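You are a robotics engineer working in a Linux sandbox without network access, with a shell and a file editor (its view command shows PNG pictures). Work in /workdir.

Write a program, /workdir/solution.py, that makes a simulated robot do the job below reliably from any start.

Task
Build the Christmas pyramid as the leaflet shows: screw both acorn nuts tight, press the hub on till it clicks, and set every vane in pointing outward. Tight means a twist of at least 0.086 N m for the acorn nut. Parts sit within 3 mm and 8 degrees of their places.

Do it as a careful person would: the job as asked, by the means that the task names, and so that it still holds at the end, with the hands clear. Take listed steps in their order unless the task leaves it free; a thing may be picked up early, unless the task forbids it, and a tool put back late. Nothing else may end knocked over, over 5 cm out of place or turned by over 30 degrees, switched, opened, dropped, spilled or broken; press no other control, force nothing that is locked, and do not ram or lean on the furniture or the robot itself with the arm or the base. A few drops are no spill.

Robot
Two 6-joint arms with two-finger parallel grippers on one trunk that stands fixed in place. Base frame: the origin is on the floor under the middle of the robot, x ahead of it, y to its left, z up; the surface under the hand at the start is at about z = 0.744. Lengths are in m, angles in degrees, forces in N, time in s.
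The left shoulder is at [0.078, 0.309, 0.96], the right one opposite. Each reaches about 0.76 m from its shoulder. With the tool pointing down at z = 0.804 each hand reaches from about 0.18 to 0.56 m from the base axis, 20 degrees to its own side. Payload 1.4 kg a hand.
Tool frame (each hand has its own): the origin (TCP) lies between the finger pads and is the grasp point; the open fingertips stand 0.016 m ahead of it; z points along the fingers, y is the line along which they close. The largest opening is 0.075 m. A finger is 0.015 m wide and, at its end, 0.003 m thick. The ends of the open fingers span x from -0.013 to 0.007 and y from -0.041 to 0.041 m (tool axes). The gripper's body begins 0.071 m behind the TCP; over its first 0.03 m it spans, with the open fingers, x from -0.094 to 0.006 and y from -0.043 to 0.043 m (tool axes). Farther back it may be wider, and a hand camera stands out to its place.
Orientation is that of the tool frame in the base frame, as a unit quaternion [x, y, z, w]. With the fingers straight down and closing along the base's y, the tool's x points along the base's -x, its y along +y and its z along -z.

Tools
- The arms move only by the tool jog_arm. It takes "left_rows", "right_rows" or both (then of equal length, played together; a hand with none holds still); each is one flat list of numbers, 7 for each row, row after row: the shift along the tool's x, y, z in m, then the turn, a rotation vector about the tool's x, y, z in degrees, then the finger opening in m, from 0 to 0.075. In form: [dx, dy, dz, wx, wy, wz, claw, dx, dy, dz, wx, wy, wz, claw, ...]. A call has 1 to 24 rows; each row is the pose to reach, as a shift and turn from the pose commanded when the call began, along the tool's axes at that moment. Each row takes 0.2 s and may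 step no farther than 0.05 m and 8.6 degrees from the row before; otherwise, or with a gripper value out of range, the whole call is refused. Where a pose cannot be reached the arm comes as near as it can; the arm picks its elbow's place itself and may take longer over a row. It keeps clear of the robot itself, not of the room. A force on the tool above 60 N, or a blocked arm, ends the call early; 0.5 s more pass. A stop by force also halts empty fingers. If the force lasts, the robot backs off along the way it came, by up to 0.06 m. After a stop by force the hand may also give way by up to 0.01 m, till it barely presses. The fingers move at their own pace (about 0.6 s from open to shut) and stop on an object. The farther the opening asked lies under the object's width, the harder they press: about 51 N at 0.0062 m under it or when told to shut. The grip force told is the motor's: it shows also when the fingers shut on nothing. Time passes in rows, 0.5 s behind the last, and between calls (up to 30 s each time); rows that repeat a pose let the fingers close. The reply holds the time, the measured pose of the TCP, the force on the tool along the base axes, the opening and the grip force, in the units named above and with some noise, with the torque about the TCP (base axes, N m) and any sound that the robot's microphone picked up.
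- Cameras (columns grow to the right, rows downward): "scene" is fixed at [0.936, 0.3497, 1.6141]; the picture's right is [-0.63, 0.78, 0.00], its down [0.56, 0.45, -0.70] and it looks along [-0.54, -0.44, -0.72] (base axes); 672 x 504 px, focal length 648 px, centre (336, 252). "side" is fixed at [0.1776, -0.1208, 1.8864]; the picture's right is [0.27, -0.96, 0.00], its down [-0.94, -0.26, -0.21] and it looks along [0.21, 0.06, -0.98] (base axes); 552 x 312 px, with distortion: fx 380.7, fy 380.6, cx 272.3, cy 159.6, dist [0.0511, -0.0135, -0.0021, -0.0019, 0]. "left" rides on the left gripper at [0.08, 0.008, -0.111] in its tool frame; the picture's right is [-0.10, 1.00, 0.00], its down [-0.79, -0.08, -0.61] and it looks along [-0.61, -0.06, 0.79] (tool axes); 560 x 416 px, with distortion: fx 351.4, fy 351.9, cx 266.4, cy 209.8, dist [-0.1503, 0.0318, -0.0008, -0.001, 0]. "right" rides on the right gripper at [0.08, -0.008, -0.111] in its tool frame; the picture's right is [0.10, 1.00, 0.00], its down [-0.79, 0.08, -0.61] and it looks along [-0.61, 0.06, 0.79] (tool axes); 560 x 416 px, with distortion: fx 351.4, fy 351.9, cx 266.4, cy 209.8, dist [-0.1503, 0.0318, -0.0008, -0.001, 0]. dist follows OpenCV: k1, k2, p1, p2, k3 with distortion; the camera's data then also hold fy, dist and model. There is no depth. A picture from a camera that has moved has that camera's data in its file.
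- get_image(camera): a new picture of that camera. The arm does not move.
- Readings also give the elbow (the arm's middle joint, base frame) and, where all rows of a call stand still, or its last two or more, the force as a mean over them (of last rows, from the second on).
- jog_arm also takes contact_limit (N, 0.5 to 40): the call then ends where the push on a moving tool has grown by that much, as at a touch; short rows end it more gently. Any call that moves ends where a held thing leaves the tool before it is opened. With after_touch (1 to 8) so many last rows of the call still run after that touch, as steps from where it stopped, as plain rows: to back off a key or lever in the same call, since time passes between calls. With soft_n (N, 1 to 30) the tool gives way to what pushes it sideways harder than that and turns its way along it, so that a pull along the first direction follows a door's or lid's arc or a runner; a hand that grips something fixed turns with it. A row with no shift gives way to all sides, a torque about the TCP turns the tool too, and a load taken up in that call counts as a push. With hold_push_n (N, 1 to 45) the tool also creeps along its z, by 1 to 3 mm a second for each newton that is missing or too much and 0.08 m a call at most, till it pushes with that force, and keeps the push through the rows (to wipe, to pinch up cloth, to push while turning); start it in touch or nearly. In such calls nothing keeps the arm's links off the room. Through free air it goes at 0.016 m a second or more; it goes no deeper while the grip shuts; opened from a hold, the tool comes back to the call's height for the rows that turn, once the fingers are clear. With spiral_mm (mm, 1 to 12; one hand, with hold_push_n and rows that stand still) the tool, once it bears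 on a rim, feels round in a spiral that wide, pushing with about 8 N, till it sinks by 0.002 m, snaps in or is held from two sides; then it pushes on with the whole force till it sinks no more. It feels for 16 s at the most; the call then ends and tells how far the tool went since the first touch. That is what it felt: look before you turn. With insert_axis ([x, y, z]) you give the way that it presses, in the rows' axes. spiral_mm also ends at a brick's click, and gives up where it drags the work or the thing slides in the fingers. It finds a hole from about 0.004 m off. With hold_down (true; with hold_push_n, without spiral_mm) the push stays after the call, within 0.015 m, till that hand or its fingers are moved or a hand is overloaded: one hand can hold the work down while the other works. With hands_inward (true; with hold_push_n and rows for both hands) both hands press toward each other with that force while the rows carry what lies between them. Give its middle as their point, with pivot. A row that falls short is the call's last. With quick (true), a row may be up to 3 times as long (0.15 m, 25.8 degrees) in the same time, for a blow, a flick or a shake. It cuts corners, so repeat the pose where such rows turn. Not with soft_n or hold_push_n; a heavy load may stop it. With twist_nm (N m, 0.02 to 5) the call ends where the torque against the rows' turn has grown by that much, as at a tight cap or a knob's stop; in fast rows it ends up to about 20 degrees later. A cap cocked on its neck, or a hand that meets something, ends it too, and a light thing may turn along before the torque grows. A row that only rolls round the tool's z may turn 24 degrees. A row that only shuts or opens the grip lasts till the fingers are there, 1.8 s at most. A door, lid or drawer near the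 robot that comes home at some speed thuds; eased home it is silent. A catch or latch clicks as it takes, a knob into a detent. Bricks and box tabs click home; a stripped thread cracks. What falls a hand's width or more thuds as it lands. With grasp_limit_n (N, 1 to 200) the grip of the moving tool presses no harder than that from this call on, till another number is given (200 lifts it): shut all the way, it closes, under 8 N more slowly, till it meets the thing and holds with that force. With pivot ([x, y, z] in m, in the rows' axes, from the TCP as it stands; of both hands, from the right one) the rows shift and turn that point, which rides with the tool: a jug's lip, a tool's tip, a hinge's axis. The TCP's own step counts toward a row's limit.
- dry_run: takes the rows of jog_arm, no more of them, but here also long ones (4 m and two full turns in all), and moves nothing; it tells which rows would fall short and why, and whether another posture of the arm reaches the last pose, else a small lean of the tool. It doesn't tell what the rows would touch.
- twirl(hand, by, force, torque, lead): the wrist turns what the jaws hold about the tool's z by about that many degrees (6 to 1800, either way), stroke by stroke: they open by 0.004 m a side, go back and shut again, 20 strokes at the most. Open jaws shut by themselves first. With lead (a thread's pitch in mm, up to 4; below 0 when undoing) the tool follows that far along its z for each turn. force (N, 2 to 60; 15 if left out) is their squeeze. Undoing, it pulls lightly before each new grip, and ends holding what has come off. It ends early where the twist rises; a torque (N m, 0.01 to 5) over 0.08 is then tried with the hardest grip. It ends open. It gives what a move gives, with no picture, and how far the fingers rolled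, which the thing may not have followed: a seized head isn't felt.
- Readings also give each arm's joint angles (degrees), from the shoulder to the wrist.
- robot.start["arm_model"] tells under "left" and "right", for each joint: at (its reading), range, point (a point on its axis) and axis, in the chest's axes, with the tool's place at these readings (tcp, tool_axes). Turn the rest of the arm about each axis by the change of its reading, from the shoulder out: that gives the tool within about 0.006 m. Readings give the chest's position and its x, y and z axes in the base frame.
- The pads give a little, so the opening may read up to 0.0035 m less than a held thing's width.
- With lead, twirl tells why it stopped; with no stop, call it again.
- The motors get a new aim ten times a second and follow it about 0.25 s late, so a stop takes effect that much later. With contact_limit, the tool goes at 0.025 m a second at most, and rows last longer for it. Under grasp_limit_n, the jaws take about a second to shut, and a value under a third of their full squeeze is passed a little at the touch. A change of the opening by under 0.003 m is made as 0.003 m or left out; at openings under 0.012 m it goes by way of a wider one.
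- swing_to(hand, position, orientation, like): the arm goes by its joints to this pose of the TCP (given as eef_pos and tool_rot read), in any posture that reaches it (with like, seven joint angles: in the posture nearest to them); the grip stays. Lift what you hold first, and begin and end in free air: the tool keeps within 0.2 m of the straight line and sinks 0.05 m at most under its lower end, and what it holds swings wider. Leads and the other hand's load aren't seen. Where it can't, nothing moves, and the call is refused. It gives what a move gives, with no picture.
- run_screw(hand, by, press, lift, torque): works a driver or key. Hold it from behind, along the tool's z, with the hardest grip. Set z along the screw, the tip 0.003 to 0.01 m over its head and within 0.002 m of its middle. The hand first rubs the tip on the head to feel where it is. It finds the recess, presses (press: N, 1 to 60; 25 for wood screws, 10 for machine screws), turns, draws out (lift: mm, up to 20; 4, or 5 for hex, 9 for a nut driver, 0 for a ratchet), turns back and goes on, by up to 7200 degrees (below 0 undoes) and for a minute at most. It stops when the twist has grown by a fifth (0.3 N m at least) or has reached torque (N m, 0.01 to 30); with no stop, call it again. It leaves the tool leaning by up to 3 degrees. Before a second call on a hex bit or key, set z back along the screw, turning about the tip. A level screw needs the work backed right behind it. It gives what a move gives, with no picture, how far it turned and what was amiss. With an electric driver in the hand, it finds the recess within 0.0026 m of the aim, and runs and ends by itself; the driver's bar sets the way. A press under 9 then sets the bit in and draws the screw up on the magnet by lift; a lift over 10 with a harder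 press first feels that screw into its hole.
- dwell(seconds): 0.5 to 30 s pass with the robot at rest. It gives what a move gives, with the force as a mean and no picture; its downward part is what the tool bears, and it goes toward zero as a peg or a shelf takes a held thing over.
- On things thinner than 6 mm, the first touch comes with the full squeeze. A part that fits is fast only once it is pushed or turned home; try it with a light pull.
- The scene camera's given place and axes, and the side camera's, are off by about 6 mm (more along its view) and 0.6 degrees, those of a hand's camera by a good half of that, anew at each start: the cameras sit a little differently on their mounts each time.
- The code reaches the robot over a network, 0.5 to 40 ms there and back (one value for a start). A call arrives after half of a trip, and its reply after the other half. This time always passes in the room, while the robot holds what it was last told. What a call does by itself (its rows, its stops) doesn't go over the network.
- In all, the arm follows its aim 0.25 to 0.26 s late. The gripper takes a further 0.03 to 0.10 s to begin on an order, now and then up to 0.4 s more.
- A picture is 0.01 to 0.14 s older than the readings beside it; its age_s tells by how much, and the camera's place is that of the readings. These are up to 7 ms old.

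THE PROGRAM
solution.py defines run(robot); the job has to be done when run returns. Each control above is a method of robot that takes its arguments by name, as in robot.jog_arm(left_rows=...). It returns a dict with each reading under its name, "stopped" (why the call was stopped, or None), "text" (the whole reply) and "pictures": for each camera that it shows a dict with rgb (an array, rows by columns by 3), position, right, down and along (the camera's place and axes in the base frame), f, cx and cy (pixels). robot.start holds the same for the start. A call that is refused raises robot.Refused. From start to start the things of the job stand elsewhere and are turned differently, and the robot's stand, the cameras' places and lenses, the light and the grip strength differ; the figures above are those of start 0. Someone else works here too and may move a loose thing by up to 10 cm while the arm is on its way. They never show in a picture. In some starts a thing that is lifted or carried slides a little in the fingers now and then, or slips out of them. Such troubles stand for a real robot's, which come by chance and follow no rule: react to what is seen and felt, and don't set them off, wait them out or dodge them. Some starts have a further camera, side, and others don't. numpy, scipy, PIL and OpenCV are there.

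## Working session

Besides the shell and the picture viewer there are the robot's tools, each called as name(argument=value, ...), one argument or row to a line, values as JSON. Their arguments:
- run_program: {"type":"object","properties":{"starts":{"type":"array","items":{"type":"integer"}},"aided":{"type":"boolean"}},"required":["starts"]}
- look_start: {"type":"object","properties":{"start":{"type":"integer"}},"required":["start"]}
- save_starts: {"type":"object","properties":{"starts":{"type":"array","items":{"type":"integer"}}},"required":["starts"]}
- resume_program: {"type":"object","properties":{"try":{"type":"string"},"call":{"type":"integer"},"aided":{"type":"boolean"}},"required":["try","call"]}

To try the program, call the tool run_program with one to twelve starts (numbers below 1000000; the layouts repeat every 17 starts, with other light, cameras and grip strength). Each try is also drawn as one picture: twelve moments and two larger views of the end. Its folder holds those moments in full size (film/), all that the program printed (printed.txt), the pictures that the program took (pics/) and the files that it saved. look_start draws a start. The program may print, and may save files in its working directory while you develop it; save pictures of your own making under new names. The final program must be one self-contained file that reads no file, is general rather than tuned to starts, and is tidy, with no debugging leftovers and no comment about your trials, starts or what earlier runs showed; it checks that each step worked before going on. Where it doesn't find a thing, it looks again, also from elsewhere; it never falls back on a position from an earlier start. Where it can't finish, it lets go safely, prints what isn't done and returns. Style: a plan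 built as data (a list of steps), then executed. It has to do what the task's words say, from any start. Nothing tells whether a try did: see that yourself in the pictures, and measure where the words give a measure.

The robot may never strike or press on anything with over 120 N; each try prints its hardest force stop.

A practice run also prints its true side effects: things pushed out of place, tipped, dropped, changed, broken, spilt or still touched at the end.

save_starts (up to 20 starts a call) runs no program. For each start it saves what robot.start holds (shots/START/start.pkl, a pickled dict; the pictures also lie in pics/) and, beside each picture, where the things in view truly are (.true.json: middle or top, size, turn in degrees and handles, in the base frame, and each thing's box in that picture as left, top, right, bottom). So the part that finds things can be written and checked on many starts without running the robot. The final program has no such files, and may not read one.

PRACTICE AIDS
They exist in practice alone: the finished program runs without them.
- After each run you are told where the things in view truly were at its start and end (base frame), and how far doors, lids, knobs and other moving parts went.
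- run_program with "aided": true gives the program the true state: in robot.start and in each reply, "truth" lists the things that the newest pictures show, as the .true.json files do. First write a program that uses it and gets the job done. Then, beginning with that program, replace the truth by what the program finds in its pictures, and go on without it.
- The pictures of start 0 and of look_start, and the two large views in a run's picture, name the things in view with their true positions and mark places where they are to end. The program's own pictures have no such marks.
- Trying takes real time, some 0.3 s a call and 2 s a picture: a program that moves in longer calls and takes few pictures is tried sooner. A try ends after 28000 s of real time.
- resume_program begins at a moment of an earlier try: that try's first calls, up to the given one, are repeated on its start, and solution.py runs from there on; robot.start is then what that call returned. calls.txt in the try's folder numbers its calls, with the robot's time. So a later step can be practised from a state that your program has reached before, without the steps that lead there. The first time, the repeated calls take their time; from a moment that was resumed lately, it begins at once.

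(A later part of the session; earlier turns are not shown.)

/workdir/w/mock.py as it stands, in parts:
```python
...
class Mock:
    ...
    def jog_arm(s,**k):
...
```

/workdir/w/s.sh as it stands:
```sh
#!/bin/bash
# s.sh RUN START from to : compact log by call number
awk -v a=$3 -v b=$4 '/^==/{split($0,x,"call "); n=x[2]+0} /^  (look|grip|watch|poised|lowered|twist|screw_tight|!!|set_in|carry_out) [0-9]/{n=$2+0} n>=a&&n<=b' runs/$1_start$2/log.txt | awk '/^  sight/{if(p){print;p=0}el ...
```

View /workdir/w/a.png

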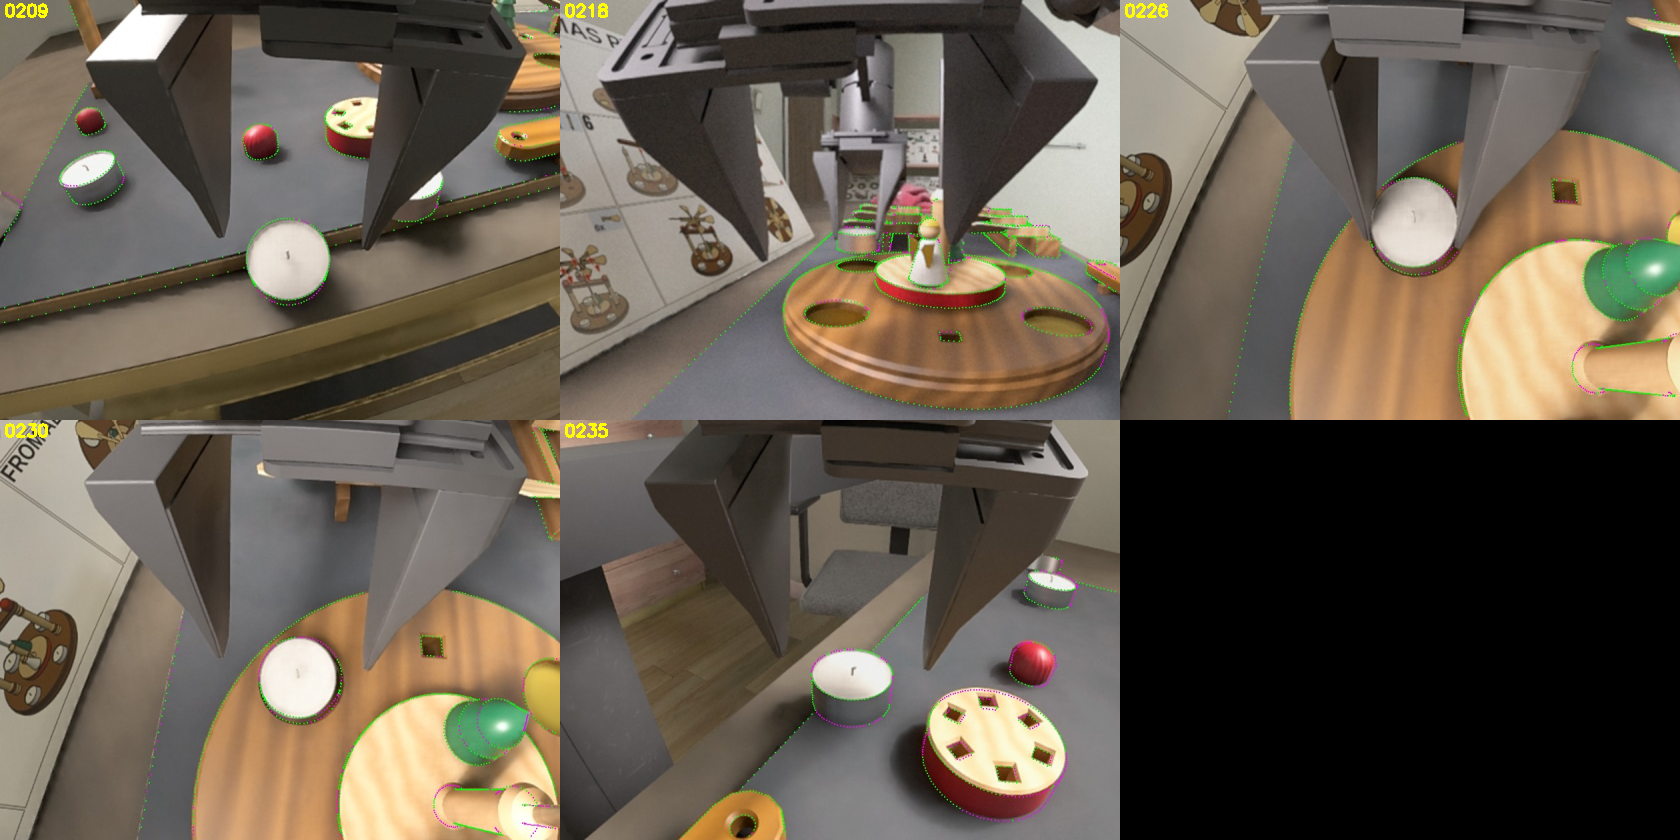

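```bash
cd /workdir && cat > w/tr.sh <<'E'
#!/bin/bash
# troubles of a run
for d in runs/$1_start$2*; do echo "### $d"; awk '/^==/{s=$0} /FORCED/{f="F"} /^(set in|screw tight|press home|check|Stopped|Not done|Traceback|The pyr|END|[A-Za-z]*Error)/{ sub(/== /,"",s); split(s,a,"call "); split(a[2],b," "); m=substr($0,1,110); sub(/^set in [a-z ]*: (the )?/,"",m); sub(/ out of the fingers/,"",m); if(m==l) printf " @%s%s", b[1], f; else printf "\n  %s @%s%s", m, b[1], f; l=m; f=""} END{print ""}' $d/log.txt | grep .; done
E
bash w/tr.sh 043
```

```text
### runs/043_start87
  tea light slipped @218F
  pillar slipped @324F @335F @355F @406F @418F
  pillar cannot be taken where it lies @456 @460
  nut slipped @656F
  vane slipped @909F @965F @1080F @1092F
  vane is not seen in its seat @1106
  no clear way for the right hand @1173
  vane slipped @1229F @1254F
  vane is not between the fingers @1281
  no clear way for the right hand @1299
  vane slipped @1299F
  no clear way for the left hand @1314
  Not done: set in vane, set in vane, check pyramid @1314
  END wall 5328 cpu 783 @1314
### runs/043_start88
  carousel is not where it was @26
  pillar slipped @296F
  nut slipped @547F @558F @573F @587F @620F
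  nut cannot be set down as it is held @636
  nut is not between the fingers @677 @689 @701 @713
  Not done: set in nut, screw tight nut, set in hub, press home hub, set in vane, set in vane, set in vane, set  @713
  END wall 2673 cpu 276 @713
### runs/043_start89
  carousel slipped @26F
  carousel is not between the fingers @114
  angel slipped @124F
  tea light slipped @230
  tea light is not where it was @242
  tea light cannot be taken where it lies @385 @385 @408 @424 @440 @550 @566 @591 @628
  no tea light is to be seen @649
  Not done: set in tea light, set in pillar, set in pillar, check pyramid, set in beam, set in nut, screw tight  @649
  END wall 3108 cpu 752 @649
### runs/043_start91
  carousel slipped @30F
  spruce slipped @92F @105F @119F @133F
  tea light slipped @263F
  pillar slipped @380F @391F
  no pillar is to be seen @422 @549 @609 @678 @751 @807 @871 @936
  Not done: set in pillar, check pyramid, set in beam, set in nut, screw tight nut, set in nut, screw tight nut, @936
  END wall 3717 cpu 1086 @936
### runs/043_start94
  carousel slipped @26F @60F
  angel slipped @132F
  tea light is not where it was @186
  tea light cannot be set down as it is held @225
  tea light slipped @293F
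  hub slipped @732F @742F
  hub does not go in @760 @856F @962 @1062 @1165 @1259F
  no hub is to be seen @1357F
  hub is not between the fingers @1513
  Not done: set in hub, press home hub, set in vane, set in vane, set in vane, set in vane, set in vane, set in  @1513
  END wall 6385 cpu 580 @1513
### runs/043_start95
  carousel is not where it was @26
  tea light is not seen in its seat @150
  tea light cannot be brought to its seat @182
  tea light does not go in @244 @385
  pillar slipped @653F
  nut slipped @741F @753F
  hub slipped @1096F @1109F
  vane slipped @1205F
  vane is not where it was @1258
  vane slipped @1304F
  vane is not between the fingers @1316 @1337
  vane cannot be set down as it is held @1349 @1372
  vane slipped @1372F @1393F
  vane cannot be set down as it is held @1421 @1444
  vane is not between the fingers @1466
  Not done: set in vane, set in vane, check pyramid @1466
  END wall 5888 cpu 583 @1466
### runs/043_start98
  pillar slipped @260F @315F
  pillar cannot be set down as it is held @328
  pillar slipped @399F
  no pillar is to be seen @429 @535 @579 @638 @694 @748 @798
  Not done: set in pillar, check pyramid, set in beam, set in nut, screw tight nut, set in nut, screw tight nut, @798
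  END wall 3734 cpu 783 @798
### runs/043_start99
  pillar slipped @257 @269F @367 @382F @397F @411F @426 @443F
  beam slipped @568F @581F
  beam cannot be taken where it lies @602 @610 @614 @618 @622 @626 @630 @634
  Not done: set in beam, set in nut, screw tight nut, set in nut, screw tight nut, set in hub, press home hub, s @634
  END wall 2237 cpu 305 @634
```

```bash
cd /workdir && X='rummage\|look\|watch' W=120 bash w/s.sh 043 95 150 300 | head -90
```

```text
 follow carousel [0.5 0 0.1 -0.2 -0.3 1.1] [-0.1 0 21.]
 still_there angel q 0.69 132 [0.3 0 -0.3 -0.3 -0.2 0] 0.71/58 0.65/74
== set in tea light attempt 0 call 150 t 357
 choose take tea light R pose 0 grip 0 yaw 135 lean 21 cost 1.9
 pick tea light q 0.76 132 [0.7 -0.2 -0.1 0.9 -0.4 0.1]
 grip 158 [0.7 -0.1 1.5 0.2 -0.1 0] w 36.7
 sight tea light q 0.83 148 [-1.5 0.1 1.6 0.1 -0.6 0] 0.72/41 0.73/107
 poised 167 [-0.1 -0.2 -1.4 0 0.1 0]
 lowered 170 False [3.4 2.5 4.3 0.4 -0.9 0] w 36.7
 sight tea light q 0.83 148 [-0.3 0.1 0.5 0.1 -0.3 -0.1] 0.78/41 0.76/107
 poised 174 [-0.2 0.4 2.8 0.1 -0.2 -0.1]
 lowered 176 True [-0.5 0.4 1.6 0.1 -0.1 -0.1] w 36.7
 sight tea light q 0.85 87 [1.2 0 -0.7 -0.2 1.5 0.3] 0.77/22 0.86/65
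 sits [-0.6 0 2.7 -0.5 1.1 0]
 still_there tea light q 0.81 130 [-0.4 0.3 1. 3.5 3.6 0] 0.83/38 0.72/92
 SITS NOT [-0.4 0.3 1. 3.6 3.6 0.1]
set in tea light: the tea light is not seen in its seat
== set in tea light attempt 1 call 182 t 423
 inspect tea light [66. -52. 12.] tilt 0
 examine 0.71 tea light [65. -51. 13.] tilt 6
 SITS NOT [-0.9 0.3 1. 4.3 4.3 0]
 choose take tea light L pose 0 grip 0 yaw 0 lean -180 cost inf
 choose take tea light L pose 3 grip 0 yaw 330 lean 0 cost 0.3
 inspect tea light [-95. 367. 1.] tilt 0
 examine 0.71 tea light [-92. 375. 0] tilt 0
 SITS NOT [-0.8 0.4 1. 4.3 4.3 0]
 choose take tea light L pose 0 grip 0 yaw 0 lean -180 cost inf
 choose take tea light L pose 3 grip 0 yaw 0 lean 0 cost 0.4
 inspect tea light [-106. 399. 0] tilt 0
 examine 0.69 tea light [-104. 387. 1.] tilt 0
 SITS NOT [-0.9 0.5 1. 4.3 4.3 0]
 choose take tea light L pose 0 grip 0 yaw 0 lean -180 cost inf
 choose take tea light L pose 3 grip 0 yaw 30 lean 0 cost 0.4
 inspect tea light [-90 362. 1.] tilt 0
 examine 0.76 tea light [-97. 370 1.] tilt 0
 SITS NOT [-0.9 0.3 1. 4.3 4.3 0]
 choose take tea light L pose 0 grip 0 yaw 0 lean -180 cost inf
 choose take tea light L pose 3 grip 0 yaw 15 lean 0 cost 0.4
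 inspect tea light [-83. 346. 1.] tilt 0
 examine 0.72 tea light [-91. 355. 0] tilt 0
 SITS NOT [-0.8 0.4 1. 4.3 4.3 0]
 choose take tea light L pose 0 grip 0 yaw 0 lean -180 cost inf
 choose take tea light L pose 2 grip 0 yaw 0 lean 0 cost 0.4
 inspect tea light [-90 327. 0] tilt 0
 examine 0.70 tea light [-95. 339. 0] tilt 0
 SITS NOT [-0.9 0.6 1. 4.3 4.3 0]
 choose take tea light L pose 0 grip 0 yaw 0 lean -180 cost inf
 choose take tea light L pose 2 grip 0 yaw 0 lean 0 cost 0.4
 inspect tea light [-109. 314. 0] tilt 0
 examine 0.68 tea light [-108. 326. 1.] tilt 0
 examine 0.68 tea light [-108. 326. 1.] tilt 0
 SITS NOT [-0.8 1.1 1. 4.3 4.3 0]
 choose take tea light L pose 0 grip 0 yaw 0 lean -180 cost inf
 choose take tea light L pose 1 grip 0 yaw 300 lean -7 cost 0.4
set in tea light: the tea light cannot be brought to its seat
== set in tea light attempt 2 call 244 t 624
 inspect tea light [-122. 301. 1.] tilt 0
 examine 0.68 tea light [-117. 313. 0] tilt 0
 examine 0.68 tea light [-117. 313. 0] tilt 0
 SITS NOT [-1.1 1.3 1. 4.3 4.3 0]
 choose take tea light L pose 0 grip 0 yaw 75 lean 28 cost 3.7
 pick tea light q 0.80 139 [0.5 0.2 -0.3 0.7 0 0.3]
 grip 253 [-0.8 -1.3 1.6 -0.2 0 -0.2] w 36.7
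 sight tea light q 0.73 122 [0.4 -0.3 0.9 -0.2 3. 0.7] 0.70/39 0.67/83
 poised 269 [1. 0.3 3.4 0 -0.3 0]
 lowered 273 False [5.7 -2.9 13.6 -0.5 -1.5 0] w 36.9
 sight tea light q 0.74 140 [0 0.1 0 -0.2 4. 0.3] 0.76/41 0.53/99
 poised 283 [1.4 -1. 2.2 -0.4 -0.3 0]
 lowered 287 False [5.7 -2.9 12.4 -0.4 -1.6 -0.1] w 36.9
 sight tea light q 0.74 134 [0.9 0 -0.5 0.2 4.4 -0.7] 0.70/51 0.76/83
 poised 297 [0.4 -0.7 1.7 -0.1 -0.2 0]
```

```bash
cd /workdir && X='rummage\|look\|watch\|follow\|sight' W=130 bash w/s.sh 043 99 257 470 | head -90
```

```text
 still_there tea light q 0.91 142 [0.3 0.2 -0.1 0.2 0 0] 0.84/51 0.89/91
== set in pillar attempt 0 call 257 t 610
 choose take pillar L pose 0 grip 0 yaw 315 lean 21 cost 0.9
 pick pillar q 0.79 276 [0.6 -0.3 -0.1 -0.2 -0.2 0]
 grip 264 [1. -0.2 1.6 0 -0.2 -0.2] w 19.6
 !! 266 jog_arm ['heard: thud', 'stopped in row 18 (left hand): the held thing left the tool; the commanded pose is now the measur
set in pillar: the pillar slipped out of the fingers
== set in pillar attempt 1 call 269 t 643
 inspect pillar [-10 89. 168.] tilt 1
 examine 0.78 pillar [-8. 174. 11.] tilt 90
 choose take pillar L pose 1 grip 0 yaw 45 lean 21 cost 0.9
 pick pillar q 0.82 276 [0.5 0.4 0 0.1 -0.1 0]
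 grip 278 [0.3 0.5 1.6 0.1 0 0.1] w 19.6
 !! 280 jog_arm ['heard: thud', 'stopped in row 16 (left hand): the held thing left the tool; the commanded pose is now the measur
 FORCED DROP row 17
set in pillar: the pillar slipped out of the fingers
== set in pillar attempt 2 call 283 t 685
 inspect pillar [41. 163. 148.] tilt 1
 still_there hub q 0.41 52 [-0.2 0.9 0.1 -0.3 0.1 0.4]
 examine 0.76 pillar [44. 210 10] tilt 90
 inspect hub [-79. 170 1.] tilt 0
 examine 0.88 hub [-83. 178. 1.] tilt 0
 choose take pillar L pose 0 grip 0 yaw 0 lean -180 cost inf
 choose take pillar R pose 0 grip 0 yaw 120 lean -100 cost 0.9
 choose stopover pillar L pose 30 grip 0 yaw 120 lean -100 cost 6.4
 pick pillar q 0.83 303 [-1. 3.3 -1.1 0.5 0.4 1.8]
 grip 297 [0.8 -0.4 0.8 -0.2 -0.2 0] w 18.9
 put_down [91. 422. -2.] [-0.5 0.87 0]
 inspect pillar [91. 422. -2.] tilt 90
 examine 0.79 pillar [90 423. -1.] tilt 91
 choose take pillar R pose 0 grip 0 yaw 150 lean -62 cost 3.6
 pick pillar q 0.70 268 [-1.1 0.7 -0.3 3.1 2.6 0]
 grip 316 [0.8 0.5 1.2 0.2 0 -0.1] w 19.2
 poised 324 [0.1 -0.3 -0.2 -0.1 0.1 0]
 lowered 328 False [1.3 0.4 8.3 -0.9 -0.9 0.4] w 19.2
 poised 335 [-0.3 -0.5 -0.4 0 0.1 0.1]
 lowered 342 False [0.3 -0.3 9.4 0.1 -1.7 14.6] w 19.2
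 poised 354 [-0.6 -0.6 -1.1 -0.3 0.3 0.2]
 lowered 361 True [1.9 0.8 -1.1 -0.6 -0.3 -4.6] w 19.2
 sits [-0.3 0.2 0.2 -0.3 0.2 0.2]
 still_there pillar q 0.80 445 [-0.2 0.1 0 -0.3 0 0] 0.78/168 0.78/277
== set in pillar attempt 0 call 367 t 898
 choose take pillar L pose 0 grip 0 yaw 300 lean 58 cost 4.1
 pick pillar q 0.85 213 [0.7 1. -0.2 0 -0.1 0.2]
 grip 376 [-0.7 0.6 0.5 0 0.3 0.2] w 19.6
 !! 379 jog_arm ['stopped in row 15 (left hand): the held thing left the tool; the commanded pose is now the measured one']
set in pillar: the pillar slipped out of the fingers
== set in pillar attempt 1 call 382 t 947
 inspect pillar [12. 141. 84.] tilt 16
 examine 0.77 pillar [35. 210 11.] tilt 91
 choose take pillar L pose 0 grip 0 yaw 0 lean -180 cost inf
 choose take pillar L pose 0 grip 0 yaw 330 lean 92 cost 1.3
 choose stopover pillar L pose 23 grip 0 yaw 330 lean 92 cost 6.0
 pick pillar q 0.84 205 [-0.3 0.2 -0.5 0.1 -0.2 0.1]
 grip 392 [-0.5 0.6 -0.2 0.1 0.3 0.1] w 19.2
 put_down [14. 311. 10] [0 -1. 0]
 FORCED DROP row 11
set in pillar: the pillar slipped out of the fingers
== set in pillar attempt 2 call 397 t 995
 inspect pillar [-35. 285. 92.] tilt 89
 examine 0.80 pillar [-37. 279. 11.] tilt 90
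 choose take pillar L pose 0 grip 2 yaw 330 lean 68 cost 10.7
 pick pillar q 0.78 335 [0.4 0.5 -0.5 0 0.8 -0.1]
 grip 406 [0.2 -0.9 1.8 -0.2 -0.1 0.2] w 16.1
 FORCED DROP row 6
set in pillar: the pillar slipped out of the fingers
== set in pillar attempt 3 call 411 t 1029
 inspect pillar [5. 222. 73.] tilt 67
 examine 0.71 pillar [109. 181. 10] tilt 90
 choose take pillar L pose 0 grip 0 yaw 135 lean -54 cost 6.0
 pick pillar q 0.67 251 [-0.6 0.5 -0.4 0.1 0.3 0.1]
 grip 421 [-1.8 -0.1 1.7 -0.2 0.2 0] w 19.6
 !! 423 jog_arm ['heard: thud']
 FORCED DROP row 17
set in pillar: the pillar slipped out of the fingers
== set in pillar attempt 4 call 426 t 1066
 inspect pillar [24. 130 91.] tilt 52
 examine 0.80 pillar [-48. 230 11.] tilt 90
 choose take pillar R pose 0 grip 0 yaw 150 lean -46 cost 4.7
 pick pillar q 0.73 235 [-0.6 0 -0.1 -0.1 -0.1 0]
 grip 438 [-0.4 -0.4 1.2 0 0 0] w 19.6
 !! 440 jog_arm ['stopped in row 8 (right hand): the held thing left the tool; the commanded pose is now the measured one']
set in pillar: the pillar slipped out of the fingers
== set in pillar attempt 5 call 443 t 1111
 inspect pillar [-81. 198. 60] tilt 78
 examine 0.42 pillar [-22. 20 19.] tilt 33
 examine 0.70 pillar [153. 290 0] tilt 93
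 inspect pillar [153. 290 0] tilt 93
 examine 0.77 pillar [147. 293. 6.] tilt 94
 choose take pillar R pose 0 grip 1 yaw 75 lean -46 cost 6.8
```

```bash
cd /workdir && for d in runs/031_* runs/034_* runs/038_* runs/042_* runs/043_*; do echo -n "$(basename $d | sed 's/_start/./'): "; awk '/left the tool/{r=$0; sub(/.*stopped in row /,"",r); r=r+0; n=$2; p=1} /FORCED/{if(p&&r>$4)p=0} /slipped out/{if(p){x=$0; sub(/^set in [a-z ]*: the /,"",x); sub(/ slipped.*/,"",x); printf "%s@%d/r%d ", x,n,r}; p=0}' $d/log.txt; echo; done | awk 'NF>1'
```

```text
031.35: beam@286/r10 
034.47: tea light@179/r19 
038.51: tea light@137/r4 
038.56: tea light@153/r12 pillar@727/r15 pillar@812/r1 
038.58: tea light@332/r9 nut@671/r10 
038.61: pillar@246/r8 pillar@311/r8 
038.63: tea light@178/r7 
043.89: tea light@239/r8 
043.99: pillar@266/r18 pillar@280/r16 pillar@379/r15 pillar@440/r8 
```

```bash
cd /workdir && cat src/50_parts.py | sed -n 5,89p; for r in 038_start56 038_start61 043_start99; do echo $r; grep "sight pillar\|choose take pillar.*cost [0-9]\|left the tool" runs/$r/log.txt | awk '/sight/{if(!(k++%2)||k>2)next} !/sight/{k=0} {print}' | sed -E 's/ +/ /g' | cut -c1-80 | head -12; done
```

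```text
# as it stands in the pyramid. The kit's own origin is under the base's pin,
# with x toward the leaflet.
# ---------------------------------------------------------------------------

TABLE_HEIGHT = 0.744
BOARD_X, BOARD_Y, BOARD_THICKNESS = (-179.6, 138.4), (-399.1, 399.1), 12
BASE_RADIUS, PLATE_TOP, BASE_TOP, WASHER_TOP, PIN_TOP = 108.9, 16.6, 18, 21, 41
CUPS = [(x * 65.4, y * 51.1) for x in (1, -1) for y in (-1, 1)]
CUP_DEPTH = 6
PILLAR_SPAN, TENON, SHOULDER, STUD_TOP = 74, 12, 124, 142
DISC_TOP, RECESS_SPAN, RECESS_DEPTH, SPINDLE_TOP = 9.2, 31, 6, 157
BEAM_SEAT, BEAM_TOP = BASE_TOP - TENON + SHOULDER, 10
NUT_SEAT, THREAD_LENGTH, THREAD_PITCH = SHOULDER + BEAM_TOP, 5.6, 1.0
HUB_TOP, HUB_BORE, SOCKET_SPAN, PEG = 15.5, 9.8, 18, 12
CLICK_TRAVEL = 1.5
RACK_PEGS = [(x, y, 10.1) for x in (-145, 5) for y in (-180, -260, -340)]
STAND_HOLES, STAND_TOP = [(89, 300, 2), (89, 360, 2)], 13.6
BEAM_REST = (-159, 0, 8)
BATTEN_ENDS = [(x, y, 8) for x in (-176, -142) for y in (-40, 40)]


def base_shape():
    pin = Turned([(8.8, BASE_TOP), (8.8, WASHER_TOP, 1), (2.3, WASHER_TOP), (2.3, PIN_TOP)])
    plate = Turned([(111, 0), (111.3, 9.1), (109.4, 14.3), (108.1, PLATE_TOP)])
    rims = [Rim((x, y, PLATE_TOP), 19.55) for x, y in CUPS] + [Rim((0, side * PILLAR_SPAN, PLATE_TOP), 5.3, 0) for side in (-1, 1)]
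    return Shape([pin, plate], rims)


def tray_shape():
    bars = [box((x + a, x + b), (-354.5, -165.5), (0, 21.4)) for x in (-145, 5) for a, b in ((-14.1, 14.5), (38.8, 46.6))]
    battens = [box((-176, -142), (y - 4, y + 4), (0, 7.5)) for y in (-40, 40)]
    return Shape([box(BOARD_X, BOARD_Y, (-BOARD_THICKNESS, 0)), box((73.8, 105.2), (284.3, 375.7), (0, STAND_TOP))] + bars,
                 hidden=battens)


def carousel_shape():
    disc = Turned([(46.1, 0), (46.1, DISC_TOP, 1)])
    column = Turned([(8, DISC_TOP), (6.45, 12.5), (6.45, 54), (7.3, 56.5), (4.5, 60), (2.4, 60), (2.4, SPINDLE_TOP)])
    return Shape([disc, column], [Rim((side * RECESS_SPAN, 0, DISC_TOP), 9.3) for side in (-1, 1)])


def spruce_shape():
    tiers = [(13.3, 9, 1), (7, 20.3), (11.35, 20.3, 1), (5.8, 31.5), (9, 31.5, 1), (0.3, 48.8)]
    return Shape([Turned([(8.95, 0), (8.95, 9)]), Turned(tiers)])


def angel_shape():
    head = [(6.9 * np.cos(a * DEG), 41.3 + 6.9 * np.sin(a * DEG)) for a in (-60, -25, 10, 40, 70, 90)]
    return Shape([Turned([(8.95, 0), (8.95, 9.2)]), Turned([(12.6, 9.2, 1), (5.8, 34.4)]),
                  Turned(head)])


def light_shape():
    return Shape([Turned([(18.9, 0), (18.9, 15.9, 1)])])


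def pillar_shape():
    turned = [(10.5, TENON), (10.5, 16), (7.8, 20), (9.8, 24, 1), (9.8, 27.5, 1), (7.8, 32), (8.9, 52), (8.1, 104.3),
              (9.9, 108.3, 1), (9.9, 112, 1), (7.8, 116), (10.5, 120), (10.5, SHOULDER, 1)]
    return Shape([box((-5, 5), (-5, 5), (0, TENON)), Turned(turned),
                  Turned([(2.7, SHOULDER), (2.7, STUD_TOP - 1), (1.7, STUD_TOP)])])


def beam_shape():
    ends = [(12.25 * np.sin(a), side * (PILLAR_SPAN + 12.25 * np.cos(a)), z)
            for a in np.linspace(-np.pi / 2, np.pi / 2, 7) for side in (-1, 1) for z in (0, BEAM_TOP)]
    holes = [Rim((0, y, BEAM_TOP), radius) for y, radius in ((-PILLAR_SPAN, 3.7), (0, 3.2), (PILLAR_SPAN, 3.7))]
    return Shape([Convex(ends)], holes)


def nut_shape():
    body = Turned([(10.8, 0, 1), (11.7, 10.1), (10.1, 14.2), (5.8, 17.5), (1, 19.1)])
    return Shape([body], [Rim((0, 0, 0), 3.65, up=-1)])


def hub_shape():
    sockets = [Rim((SOCKET_SPAN * np.cos(a), SOCKET_SPAN * np.sin(a), 15.1), 3.3, a) for a in np.arange(6) * np.pi / 3]
    return Shape([Turned([(27, 0), (27, 15.1, 1)])], sockets)


def vane_shape():
    outline = [(34.5, 7.15), (84.05, 20.95), (94.05, 14), (97, 0.5)]
    blade = np.array([(x, side * y, z) for x, y in outline for side in (-1, 1) for z in (-0.7, 0.7)])
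    return Shape([box((-3, 3), (-3, 3), (0, PEG)), box((-3.7, 47.8), (-3.45, 3.45), (PEG, 24.4)),
                  Convex(blade @ rot(27.3 * DEG * X).T + [0, 0, 20.5], crease=100)])
038_start56
 !! 153 jog_arm ['stopped in row 12 (right hand): the held thing left the tool; 
 choose take pillar L pose 0 grip 0 yaw 315 lean 21 cost 0.9
 sight pillar q 0.61 482 [ 6.9 0.8 8.3 -0.2 0.1 0.8] 0.52/161 0.64/321
 choose take pillar L pose 0 grip 0 yaw 45 lean 21 cost 0.9
 sight pillar q 0.77 444 [ 0.5 -1.2 0.3 1.6 0.2 2.6] 0.71/148 0.79/296
 choose take pillar L pose 0 grip 0 yaw 45 lean 21 cost 0.9
 sight pillar q 0.77 440 [-1.6 0. -3.1 1.6 0.1 4.1] 0.73/146 0.77/294
 choose take pillar L pose 0 grip 0 yaw 135 lean 21 cost 0.9
 !! 727 jog_arm ['heard: thud', 'stopped in row 15 (left hand): the held thing l
 choose take pillar L pose 1 grip 0 yaw 45 lean 21 cost 0.9
 !! 812 jog_arm ['stopped in row 1 (left hand): the held thing left the tool; th
 choose take pillar R pose 0 grip 0 yaw 180 lean -76 cost 5.0
038_start61
 choose take pillar L pose 0 grip 0 yaw 45 lean 21 cost 1.1
 !! 246 jog_arm ['heard: thud', 'stopped in row 8 (left hand): the held thing le
 choose take pillar L pose 1 grip 0 yaw 45 lean 21 cost 1.1
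 sight pillar q 0.79 435 [ 0.3 -0.7 1. 0.2 0.4 -0.3] 0.78/148 0.79/287
 choose take pillar L pose 0 grip 0 yaw 165 lean -92 cost 1.5
 !! 311 jog_arm ['stopped in row 8 (left hand): the held thing left the tool; th
 choose take pillar L pose 0 grip 0 yaw 180 lean -76 cost 4.2
 sight pillar q 0.75 363 [ 1.5 -0.1 0.9 0.2 0.7 0. ] 0.72/178 0.72/185
 choose take pillar L pose 0 grip 0 yaw 180 lean -68 cost 3.3
 sight pillar q 0.70 383 [ 0.7 -0.5 1. 0.1 0.4 0.2] 0.64/164 0.71/219
 choose take pillar L pose 0 grip 0 yaw 180 lean -68 cost 3.1
 sight pillar q 0.72 418 [ 0.6 -0.8 0.7 0.5 0.4 0.2] 0.69/184 0.72/234
043_start99
 choose take pillar L pose 0 grip 0 yaw 315 lean 21 cost 0.9
 !! 266 jog_arm ['heard: thud', 'stopped in row 18 (left hand): the held thing l
 choose take pillar L pose 1 grip 0 yaw 45 lean 21 cost 0.9
 !! 280 jog_arm ['heard: thud', 'stopped in row 16 (left hand): the held thing l
 choose take pillar R pose 0 grip 0 yaw 120 lean -100 cost 0.9
 sight pillar q 0.70 138 [ 0.3 2.3 -1.8 0.2 -0.3 -1.2]
 choose take pillar R pose 0 grip 0 yaw 150 lean -62 cost 3.6
 sight pillar q 0.74 387 [ 0.9 1.4 -0.3 -0.3 0.2 -0.5] 0.75/169 0.71/218
 choose take pillar L pose 0 grip 0 yaw 300 lean 58 cost 4.1
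 !! 379 jog_arm ['stopped in row 15 (left hand): the held thing left the tool; t
 choose take pillar L pose 0 grip 0 yaw 330 lean 92 cost 1.3
 choose take pillar L pose 0 grip 2 yaw 330 lean 68 cost 10.7
```

```bash
cd /workdir && cp solution.py w/stub_drops.py && cat > solution.py <<'E'
def run(robot):
    row=lambda w,n:[0,0,0,0,0,0,w]*n
    for F in (3,4,5,6,7,7.9):
        r=robot.jog_arm(right_rows=row(0,7),grasp_limit_n=F); t=r['t']
        r2=robot.jog_arm(right_rows=row(0,7))
        print(F,r['t'],r['right_gripper_width'],r['right_grip_force'],r2['right_gripper_width'],r2['right_grip_force'])
        r=robot.jog_arm(right_rows=row(.056,3)); print('open',r['t'],r['right_gripper_width'])
E
```

```text
(no output)
```

resume_program(
  try="043_start89",
  call=211,
)

```text
start 89: the program ran to its end; ended at 560 s after 18 calls; force stops 0; side effects: none; picture: runs/044_start89/film.png
truly, at the start (base frame, m): carousel with spindle middle [0.574, 0.069, 0.833], turned -76.0 degrees; turned angel middle [0.535, 0.187, 0.778], turned -119.0 degrees; turned spruce middle [0.564, 0.237, 0.779], turned -79.0 degrees; turned pillar middle [0.601, 0.181, 0.827], turned -91.0 degrees; turned pillar middle [0.602, 0.241, 0.827], turned -91.0 degrees; cross beam middle [0.346, -0.113, 0.767], turned -91.0 degrees; pyramid vane middle [0.552, -0.298, 0.78], turned -1.0 degrees; pyramid vane middle [0.55, -0.378, 0.78], turned -1.0 degrees; pyramid vane middle [0.549, -0.458, 0.78], turned -1.0 degrees; pyramid vane middle [0.402, -0.294, 0.78], turned -1.0 degrees; pyramid vane middle [0.4, -0.374, 0.78], turned -1.0 degrees; pyramid vane middle [0.399, -0.454, 0.78], turned -1.0 degrees; wax tea light middle [0.339, 0.043, 0.762], turned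 -13.0 degrees; wax tea light middle [0.316, 0.116, 0.757], turned 0.0 degrees; wax tea light middle [0.421, 0.225, 0.762], turned 128.0 degrees; wax tea light middle [0.411, 0.3, 0.757], turned -101.0 degrees
truly, at the end (base frame, m): carousel with spindle middle [0.505, -0.117, 0.854], turned -20.0 degrees; turned angel middle [0.515, -0.088, 0.802], turned -56.0 degrees; turned spruce middle [0.494, -0.146, 0.803], turned -32.0 degrees; turned pillar middle [0.601, 0.181, 0.827], turned -91.0 degrees; turned pillar middle [0.602, 0.241, 0.827], turned -91.0 degrees; cross beam middle [0.346, -0.113, 0.767], turned -91.0 degrees; pyramid vane middle [0.552, -0.298, 0.78], turned -1.0 degrees; pyramid vane middle [0.55, -0.378, 0.78], turned -1.0 degrees; pyramid vane middle [0.549, -0.458, 0.78], turned -1.0 degrees; pyramid vane middle [0.402, -0.294, 0.78], turned -1.0 degrees; pyramid vane middle [0.4, -0.374, 0.78], turned -1.0 degrees; pyramid vane middle [0.399, -0.454, 0.78], turned -1.0 degrees; wax tea light middle [0.339, 0.043, 0.762], turned -13.0 degrees; wax tea light middle [0.315, 0.12, 0.757], turned -1.0 degrees; wax tea light middle [0.421, 0.225, 0.762], turned 128.0 degrees; wax tea light middle [0.411, 0.3, 0.757], turned -101.0 degrees
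3 523.9 0.0372 3.0 0.0372 3.1
open 527.2 0.0564
4 530.5 0.0364 5.8 0.0364 5.6
open 533.8 0.0564
5 537.1 0.0364 5.7 0.0364 5.5
open 540.4 0.0564
6 543.6 0.0364 5.1 0.0364 5.2
open 546.9 0.0564
7 550.2 0.0354 6.5 0.0354 6.2
open 553.5 0.0564
7.9 556.8 0.0356 5.4 0.0356 5.8
open 560.1 0.0564
```

```bash
cd /workdir && X='rummage\|look\|watch\|follow' W=110 bash w/s.sh 043 94 732 800 | head -50; X='rummage\|watch\|follow' W=110 bash w/s.sh 043 94 186 250 | head -50
```

```text
== set in hub attempt 0 call 732 t 1637
 choose take hub R pose 0 grip 0 yaw 75 lean 21 cost 1.4
 pick hub q 0.83 278 [-0.7 0.8 0 1. 0 -0.1]
 grip 737 [1.8 0.1 -0.2 0.1 -0.3 -0.1] w 52.9
 !! 739 jog_arm ['heard: thud']
 FORCED DROP row 8
set in hub: the hub slipped out of the fingers
== set in hub attempt 1 call 742 t 1656
 inspect hub [-57. 82. 219.] tilt 1
 examine 0.58 hub [-116. 147. 1.] tilt 0
 examine 0.58 hub [-116. 147. 1.] tilt 0
 inspect hub [-116. 147. 1.] tilt 0
 examine 0.61 hub [-116. 147. 1.] tilt 0
 examine 0.61 hub [-116. 147. 1.] tilt 0
 choose take hub R pose 0 grip 0 yaw 90 lean 21 cost 1.4
 pick hub q 0.65 278 [-0.8 0.3 0.1 0.7 0 2.]
 grip 755 [-0.5 0.5 0.6 0 0.2 -0.2] w 53.3
 !! 757 jog_arm ['heard: thud']
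 FORCED DROP row 5
set in hub: the hub slipped out of the fingers
== set in hub attempt 2 call 760 t 1714
 inspect hub [-84. 85. 183.] tilt 1
 examine 0.60 hub [-95. 124. 1.] tilt 0
 choose take hub R pose 0 grip 0 yaw 300 lean 21 cost 1.4
 pick hub q 0.64 307 [-0.6 -0.4 -0.1 0 -0.8 -1.4]
 grip 769 [-2.4 0.7 -0.3 -0.2 0.2 0.3] w 52.9
 sight hub q 0.57 354 [-1. 0.3 0.6 1.8 -0.3 5.5] 0.62/84 0.52/270
 poised 779 [-0.7 -0.2 0.1 -0.1 0.2 0]
 lowered 782 False [2.8 0.5 9.6 0.3 -0.9 0] w 52.9
 sight hub q 0.57 357 [-0.2 0.1 0.3 1.3 0 3.4] 0.57/87 0.50/270
 poised 787 [-0.2 -0.1 -1. 0 0 0.2]
 lowered 790 False [1.8 0.5 9.9 0.2 -0.8 0.1] w 52.9
 sight hub q 0.58 357 [0.3 0 -0.4 1.5 0 4.1] 0.61/87 0.53/270
 poised 794 [-0.2 0.2 0.9 0 -0.1 0.3]
 lowered 797 False [3.1 -0.2 10.6 0.2 -0.9 0.1] w 52.9
 sight hub q 0.56 367 [-0.3 0 2.7 0.3 -1.4 0.7] 0.58/96 0.49/271
 look 186 r q 0.73 [0.8 -0.2 -1.2 0.1 0.6 0.1] base [-0.1 -0.3 0.4] 
 still_there angel q 0.81 77 [0.2 -0.1 -0.8 0.1 -0.3 0]
== set in tea light attempt 0 call 186 t 462
 choose take tea light R pose 0 grip 0 yaw 165 lean 21 cost 1.7
 still_there tea light q 0.11 135 [0.6 2.7 1.9 -1.1 0.3 0]
 look 188 r q 0.77 [-1.2 -1.2 -1.1 -0.2 -0.2 -0.3] base [0 0 0] DOUBT tea light
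 pick tea light q 0.11 132 [-0.7 4.4 0.4 0.1 0.1 0]
set in tea light: the tea light is not where it was
== set in tea light attempt 1 call 188 t 468
 inspect tea light [-135. 150 0] tilt 0
 look 191 r q 0.80 [-0.9 0.4 -0.2 0 0.1 0.2] base [0.8 -0.6 -0.1] 
 look 193 r q 0.79 [0.7 0.5 1.2 0 -0.2 -0.2] base [0.1 0.4 0.1] 
 examine 0.70 tea light [-121. 98. 1.] tilt 0
 choose take tea light R pose 0 grip 0 yaw 150 lean 21 cost 1.7
 look 195 r q 0.79 [-0.1 0.2 -0.3 0.2 0 0.1] base [0 0 0] 
 pick tea light q 0.75 135 [-0.6 -1. -0.7 -0.6 0.5 -0.4]
 grip 198 [-1.5 -1.4 -1.7 -0.2 0.2 -0.1] w 36.7
 look 205 l q 0.72 [1.7 1.4 0.9 -0.1 0.1 -0.1] base [0.2 -0.5 -0.2] 
 look 206 r q 0.74 [-1.6 -1.3 -0.7 -0.3 0.7 -0.1] base [-0.5 0.5 0] 
 sight tea light q 0.83 130 [-2.4 0.2 0.4 0.3 -2.9 -0.3] 0.61/32 0.72/98
 poised 208 [0.5 -0.2 0.4 0 -0.1 0]
 lowered 211 False [1.8 -0.5 4.7 0 -0.7 0] w 36.7
 look 213 l q 0.72 [0.1 -0.1 0.1 0 0 0] base [0.7 -1. -0.1] 
 look 214 r q 0.73 [-0.4 0.9 -0.9 -0.1 0.1 0.2] base [-0.5 0.2 0.1] 
 sight tea light q 0.84 129 [-0.6 0.2 0.7 -0.2 -0.5 -0.1] 0.67/31 0.79/98
 poised 217 [-0.3 0.4 -0.7 -0.1 0 0.1]
 lowered 219 True [0.1 0.4 0.7 0 -0.3 0.1] w 36.7
 look 220 l q 0.72 [0 0 0.1 0 0 0] base [0.7 -0.2 -0.1] 
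 look 221 r q 0.70 [0.6 0 1.7 0 -0.1 -0.1] base [-0.4 0.1 0.1] 
 sight tea light q 0.90 78 [0.8 -0.2 -0.5 0.1 1.4 0.3] 0.68/16 0.89/62
 sits [-0.2 0.1 2.4 -0.8 0.5 0]
 look 224 l q 0.72 [0 -0.2 0.1 0 0 0] base [-2.8 3. -0.1] 
 look 225 r q 0.75 [-0.1 1.1 -1.9 0 0.2 0] base [-0.5 1. 0] 
 still_there tea light q 0.85 123 [0.6 0.4 -0.4 0.4 -0.3 0] 0.78/32 0.78/91
== set in tea light attempt 0 call 225 t 544
 choose take tea light R pose 0 grip 0 yaw 345 lean 21 cost 2.2
 look 230 r q 0.74 [0.5 -1. 0.5 0.3 -0.7 0.1] base [0.7 -0.2 0] 
 pick tea light q 0.73 136 [-0.2 -0.2 0 0 -0.8 -0.1]
 grip 233 [-1.8 -0.7 -0.3 -0.3 0.2 0] w 36.7
set in tea light: the tea light cannot be set down as it is held
 put_down [-121. 98. 1.] [-0.02 0 1.]
 look 236 r q 0.73 [-0.5 0.5 -0.2 0 0.2 -0.1] base [0.5 -0.1 0.1] 
 sight tea light q 0.85 104 [-1.8 0.5 2.8 -0.4 -0.7 0]
== set in tea light attempt 1 call 239 t 575
 inspect tea light [-121. 98. 1.] tilt 1
 look 241 r q 0.79 [-0.2 -0.4 -0.3 -0.1 0 0.1] base [0.1 -0.2 0] 
 look 243 r q 0.78 [2.2 -0.6 2.2 0.1 -0.2 -0.3] base [-0.7 0.8 0.1] 
 examine 0.71 tea light [-120 99. 1.] tilt 0
 choose take tea light R pose 0 grip 0 yaw 345 lean 28 cost 2.3
 look 245 r q 0.76 [-1.4 0.7 -2.3 0 0 0.3] base [0.4 -0.5 -0.2] 
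```

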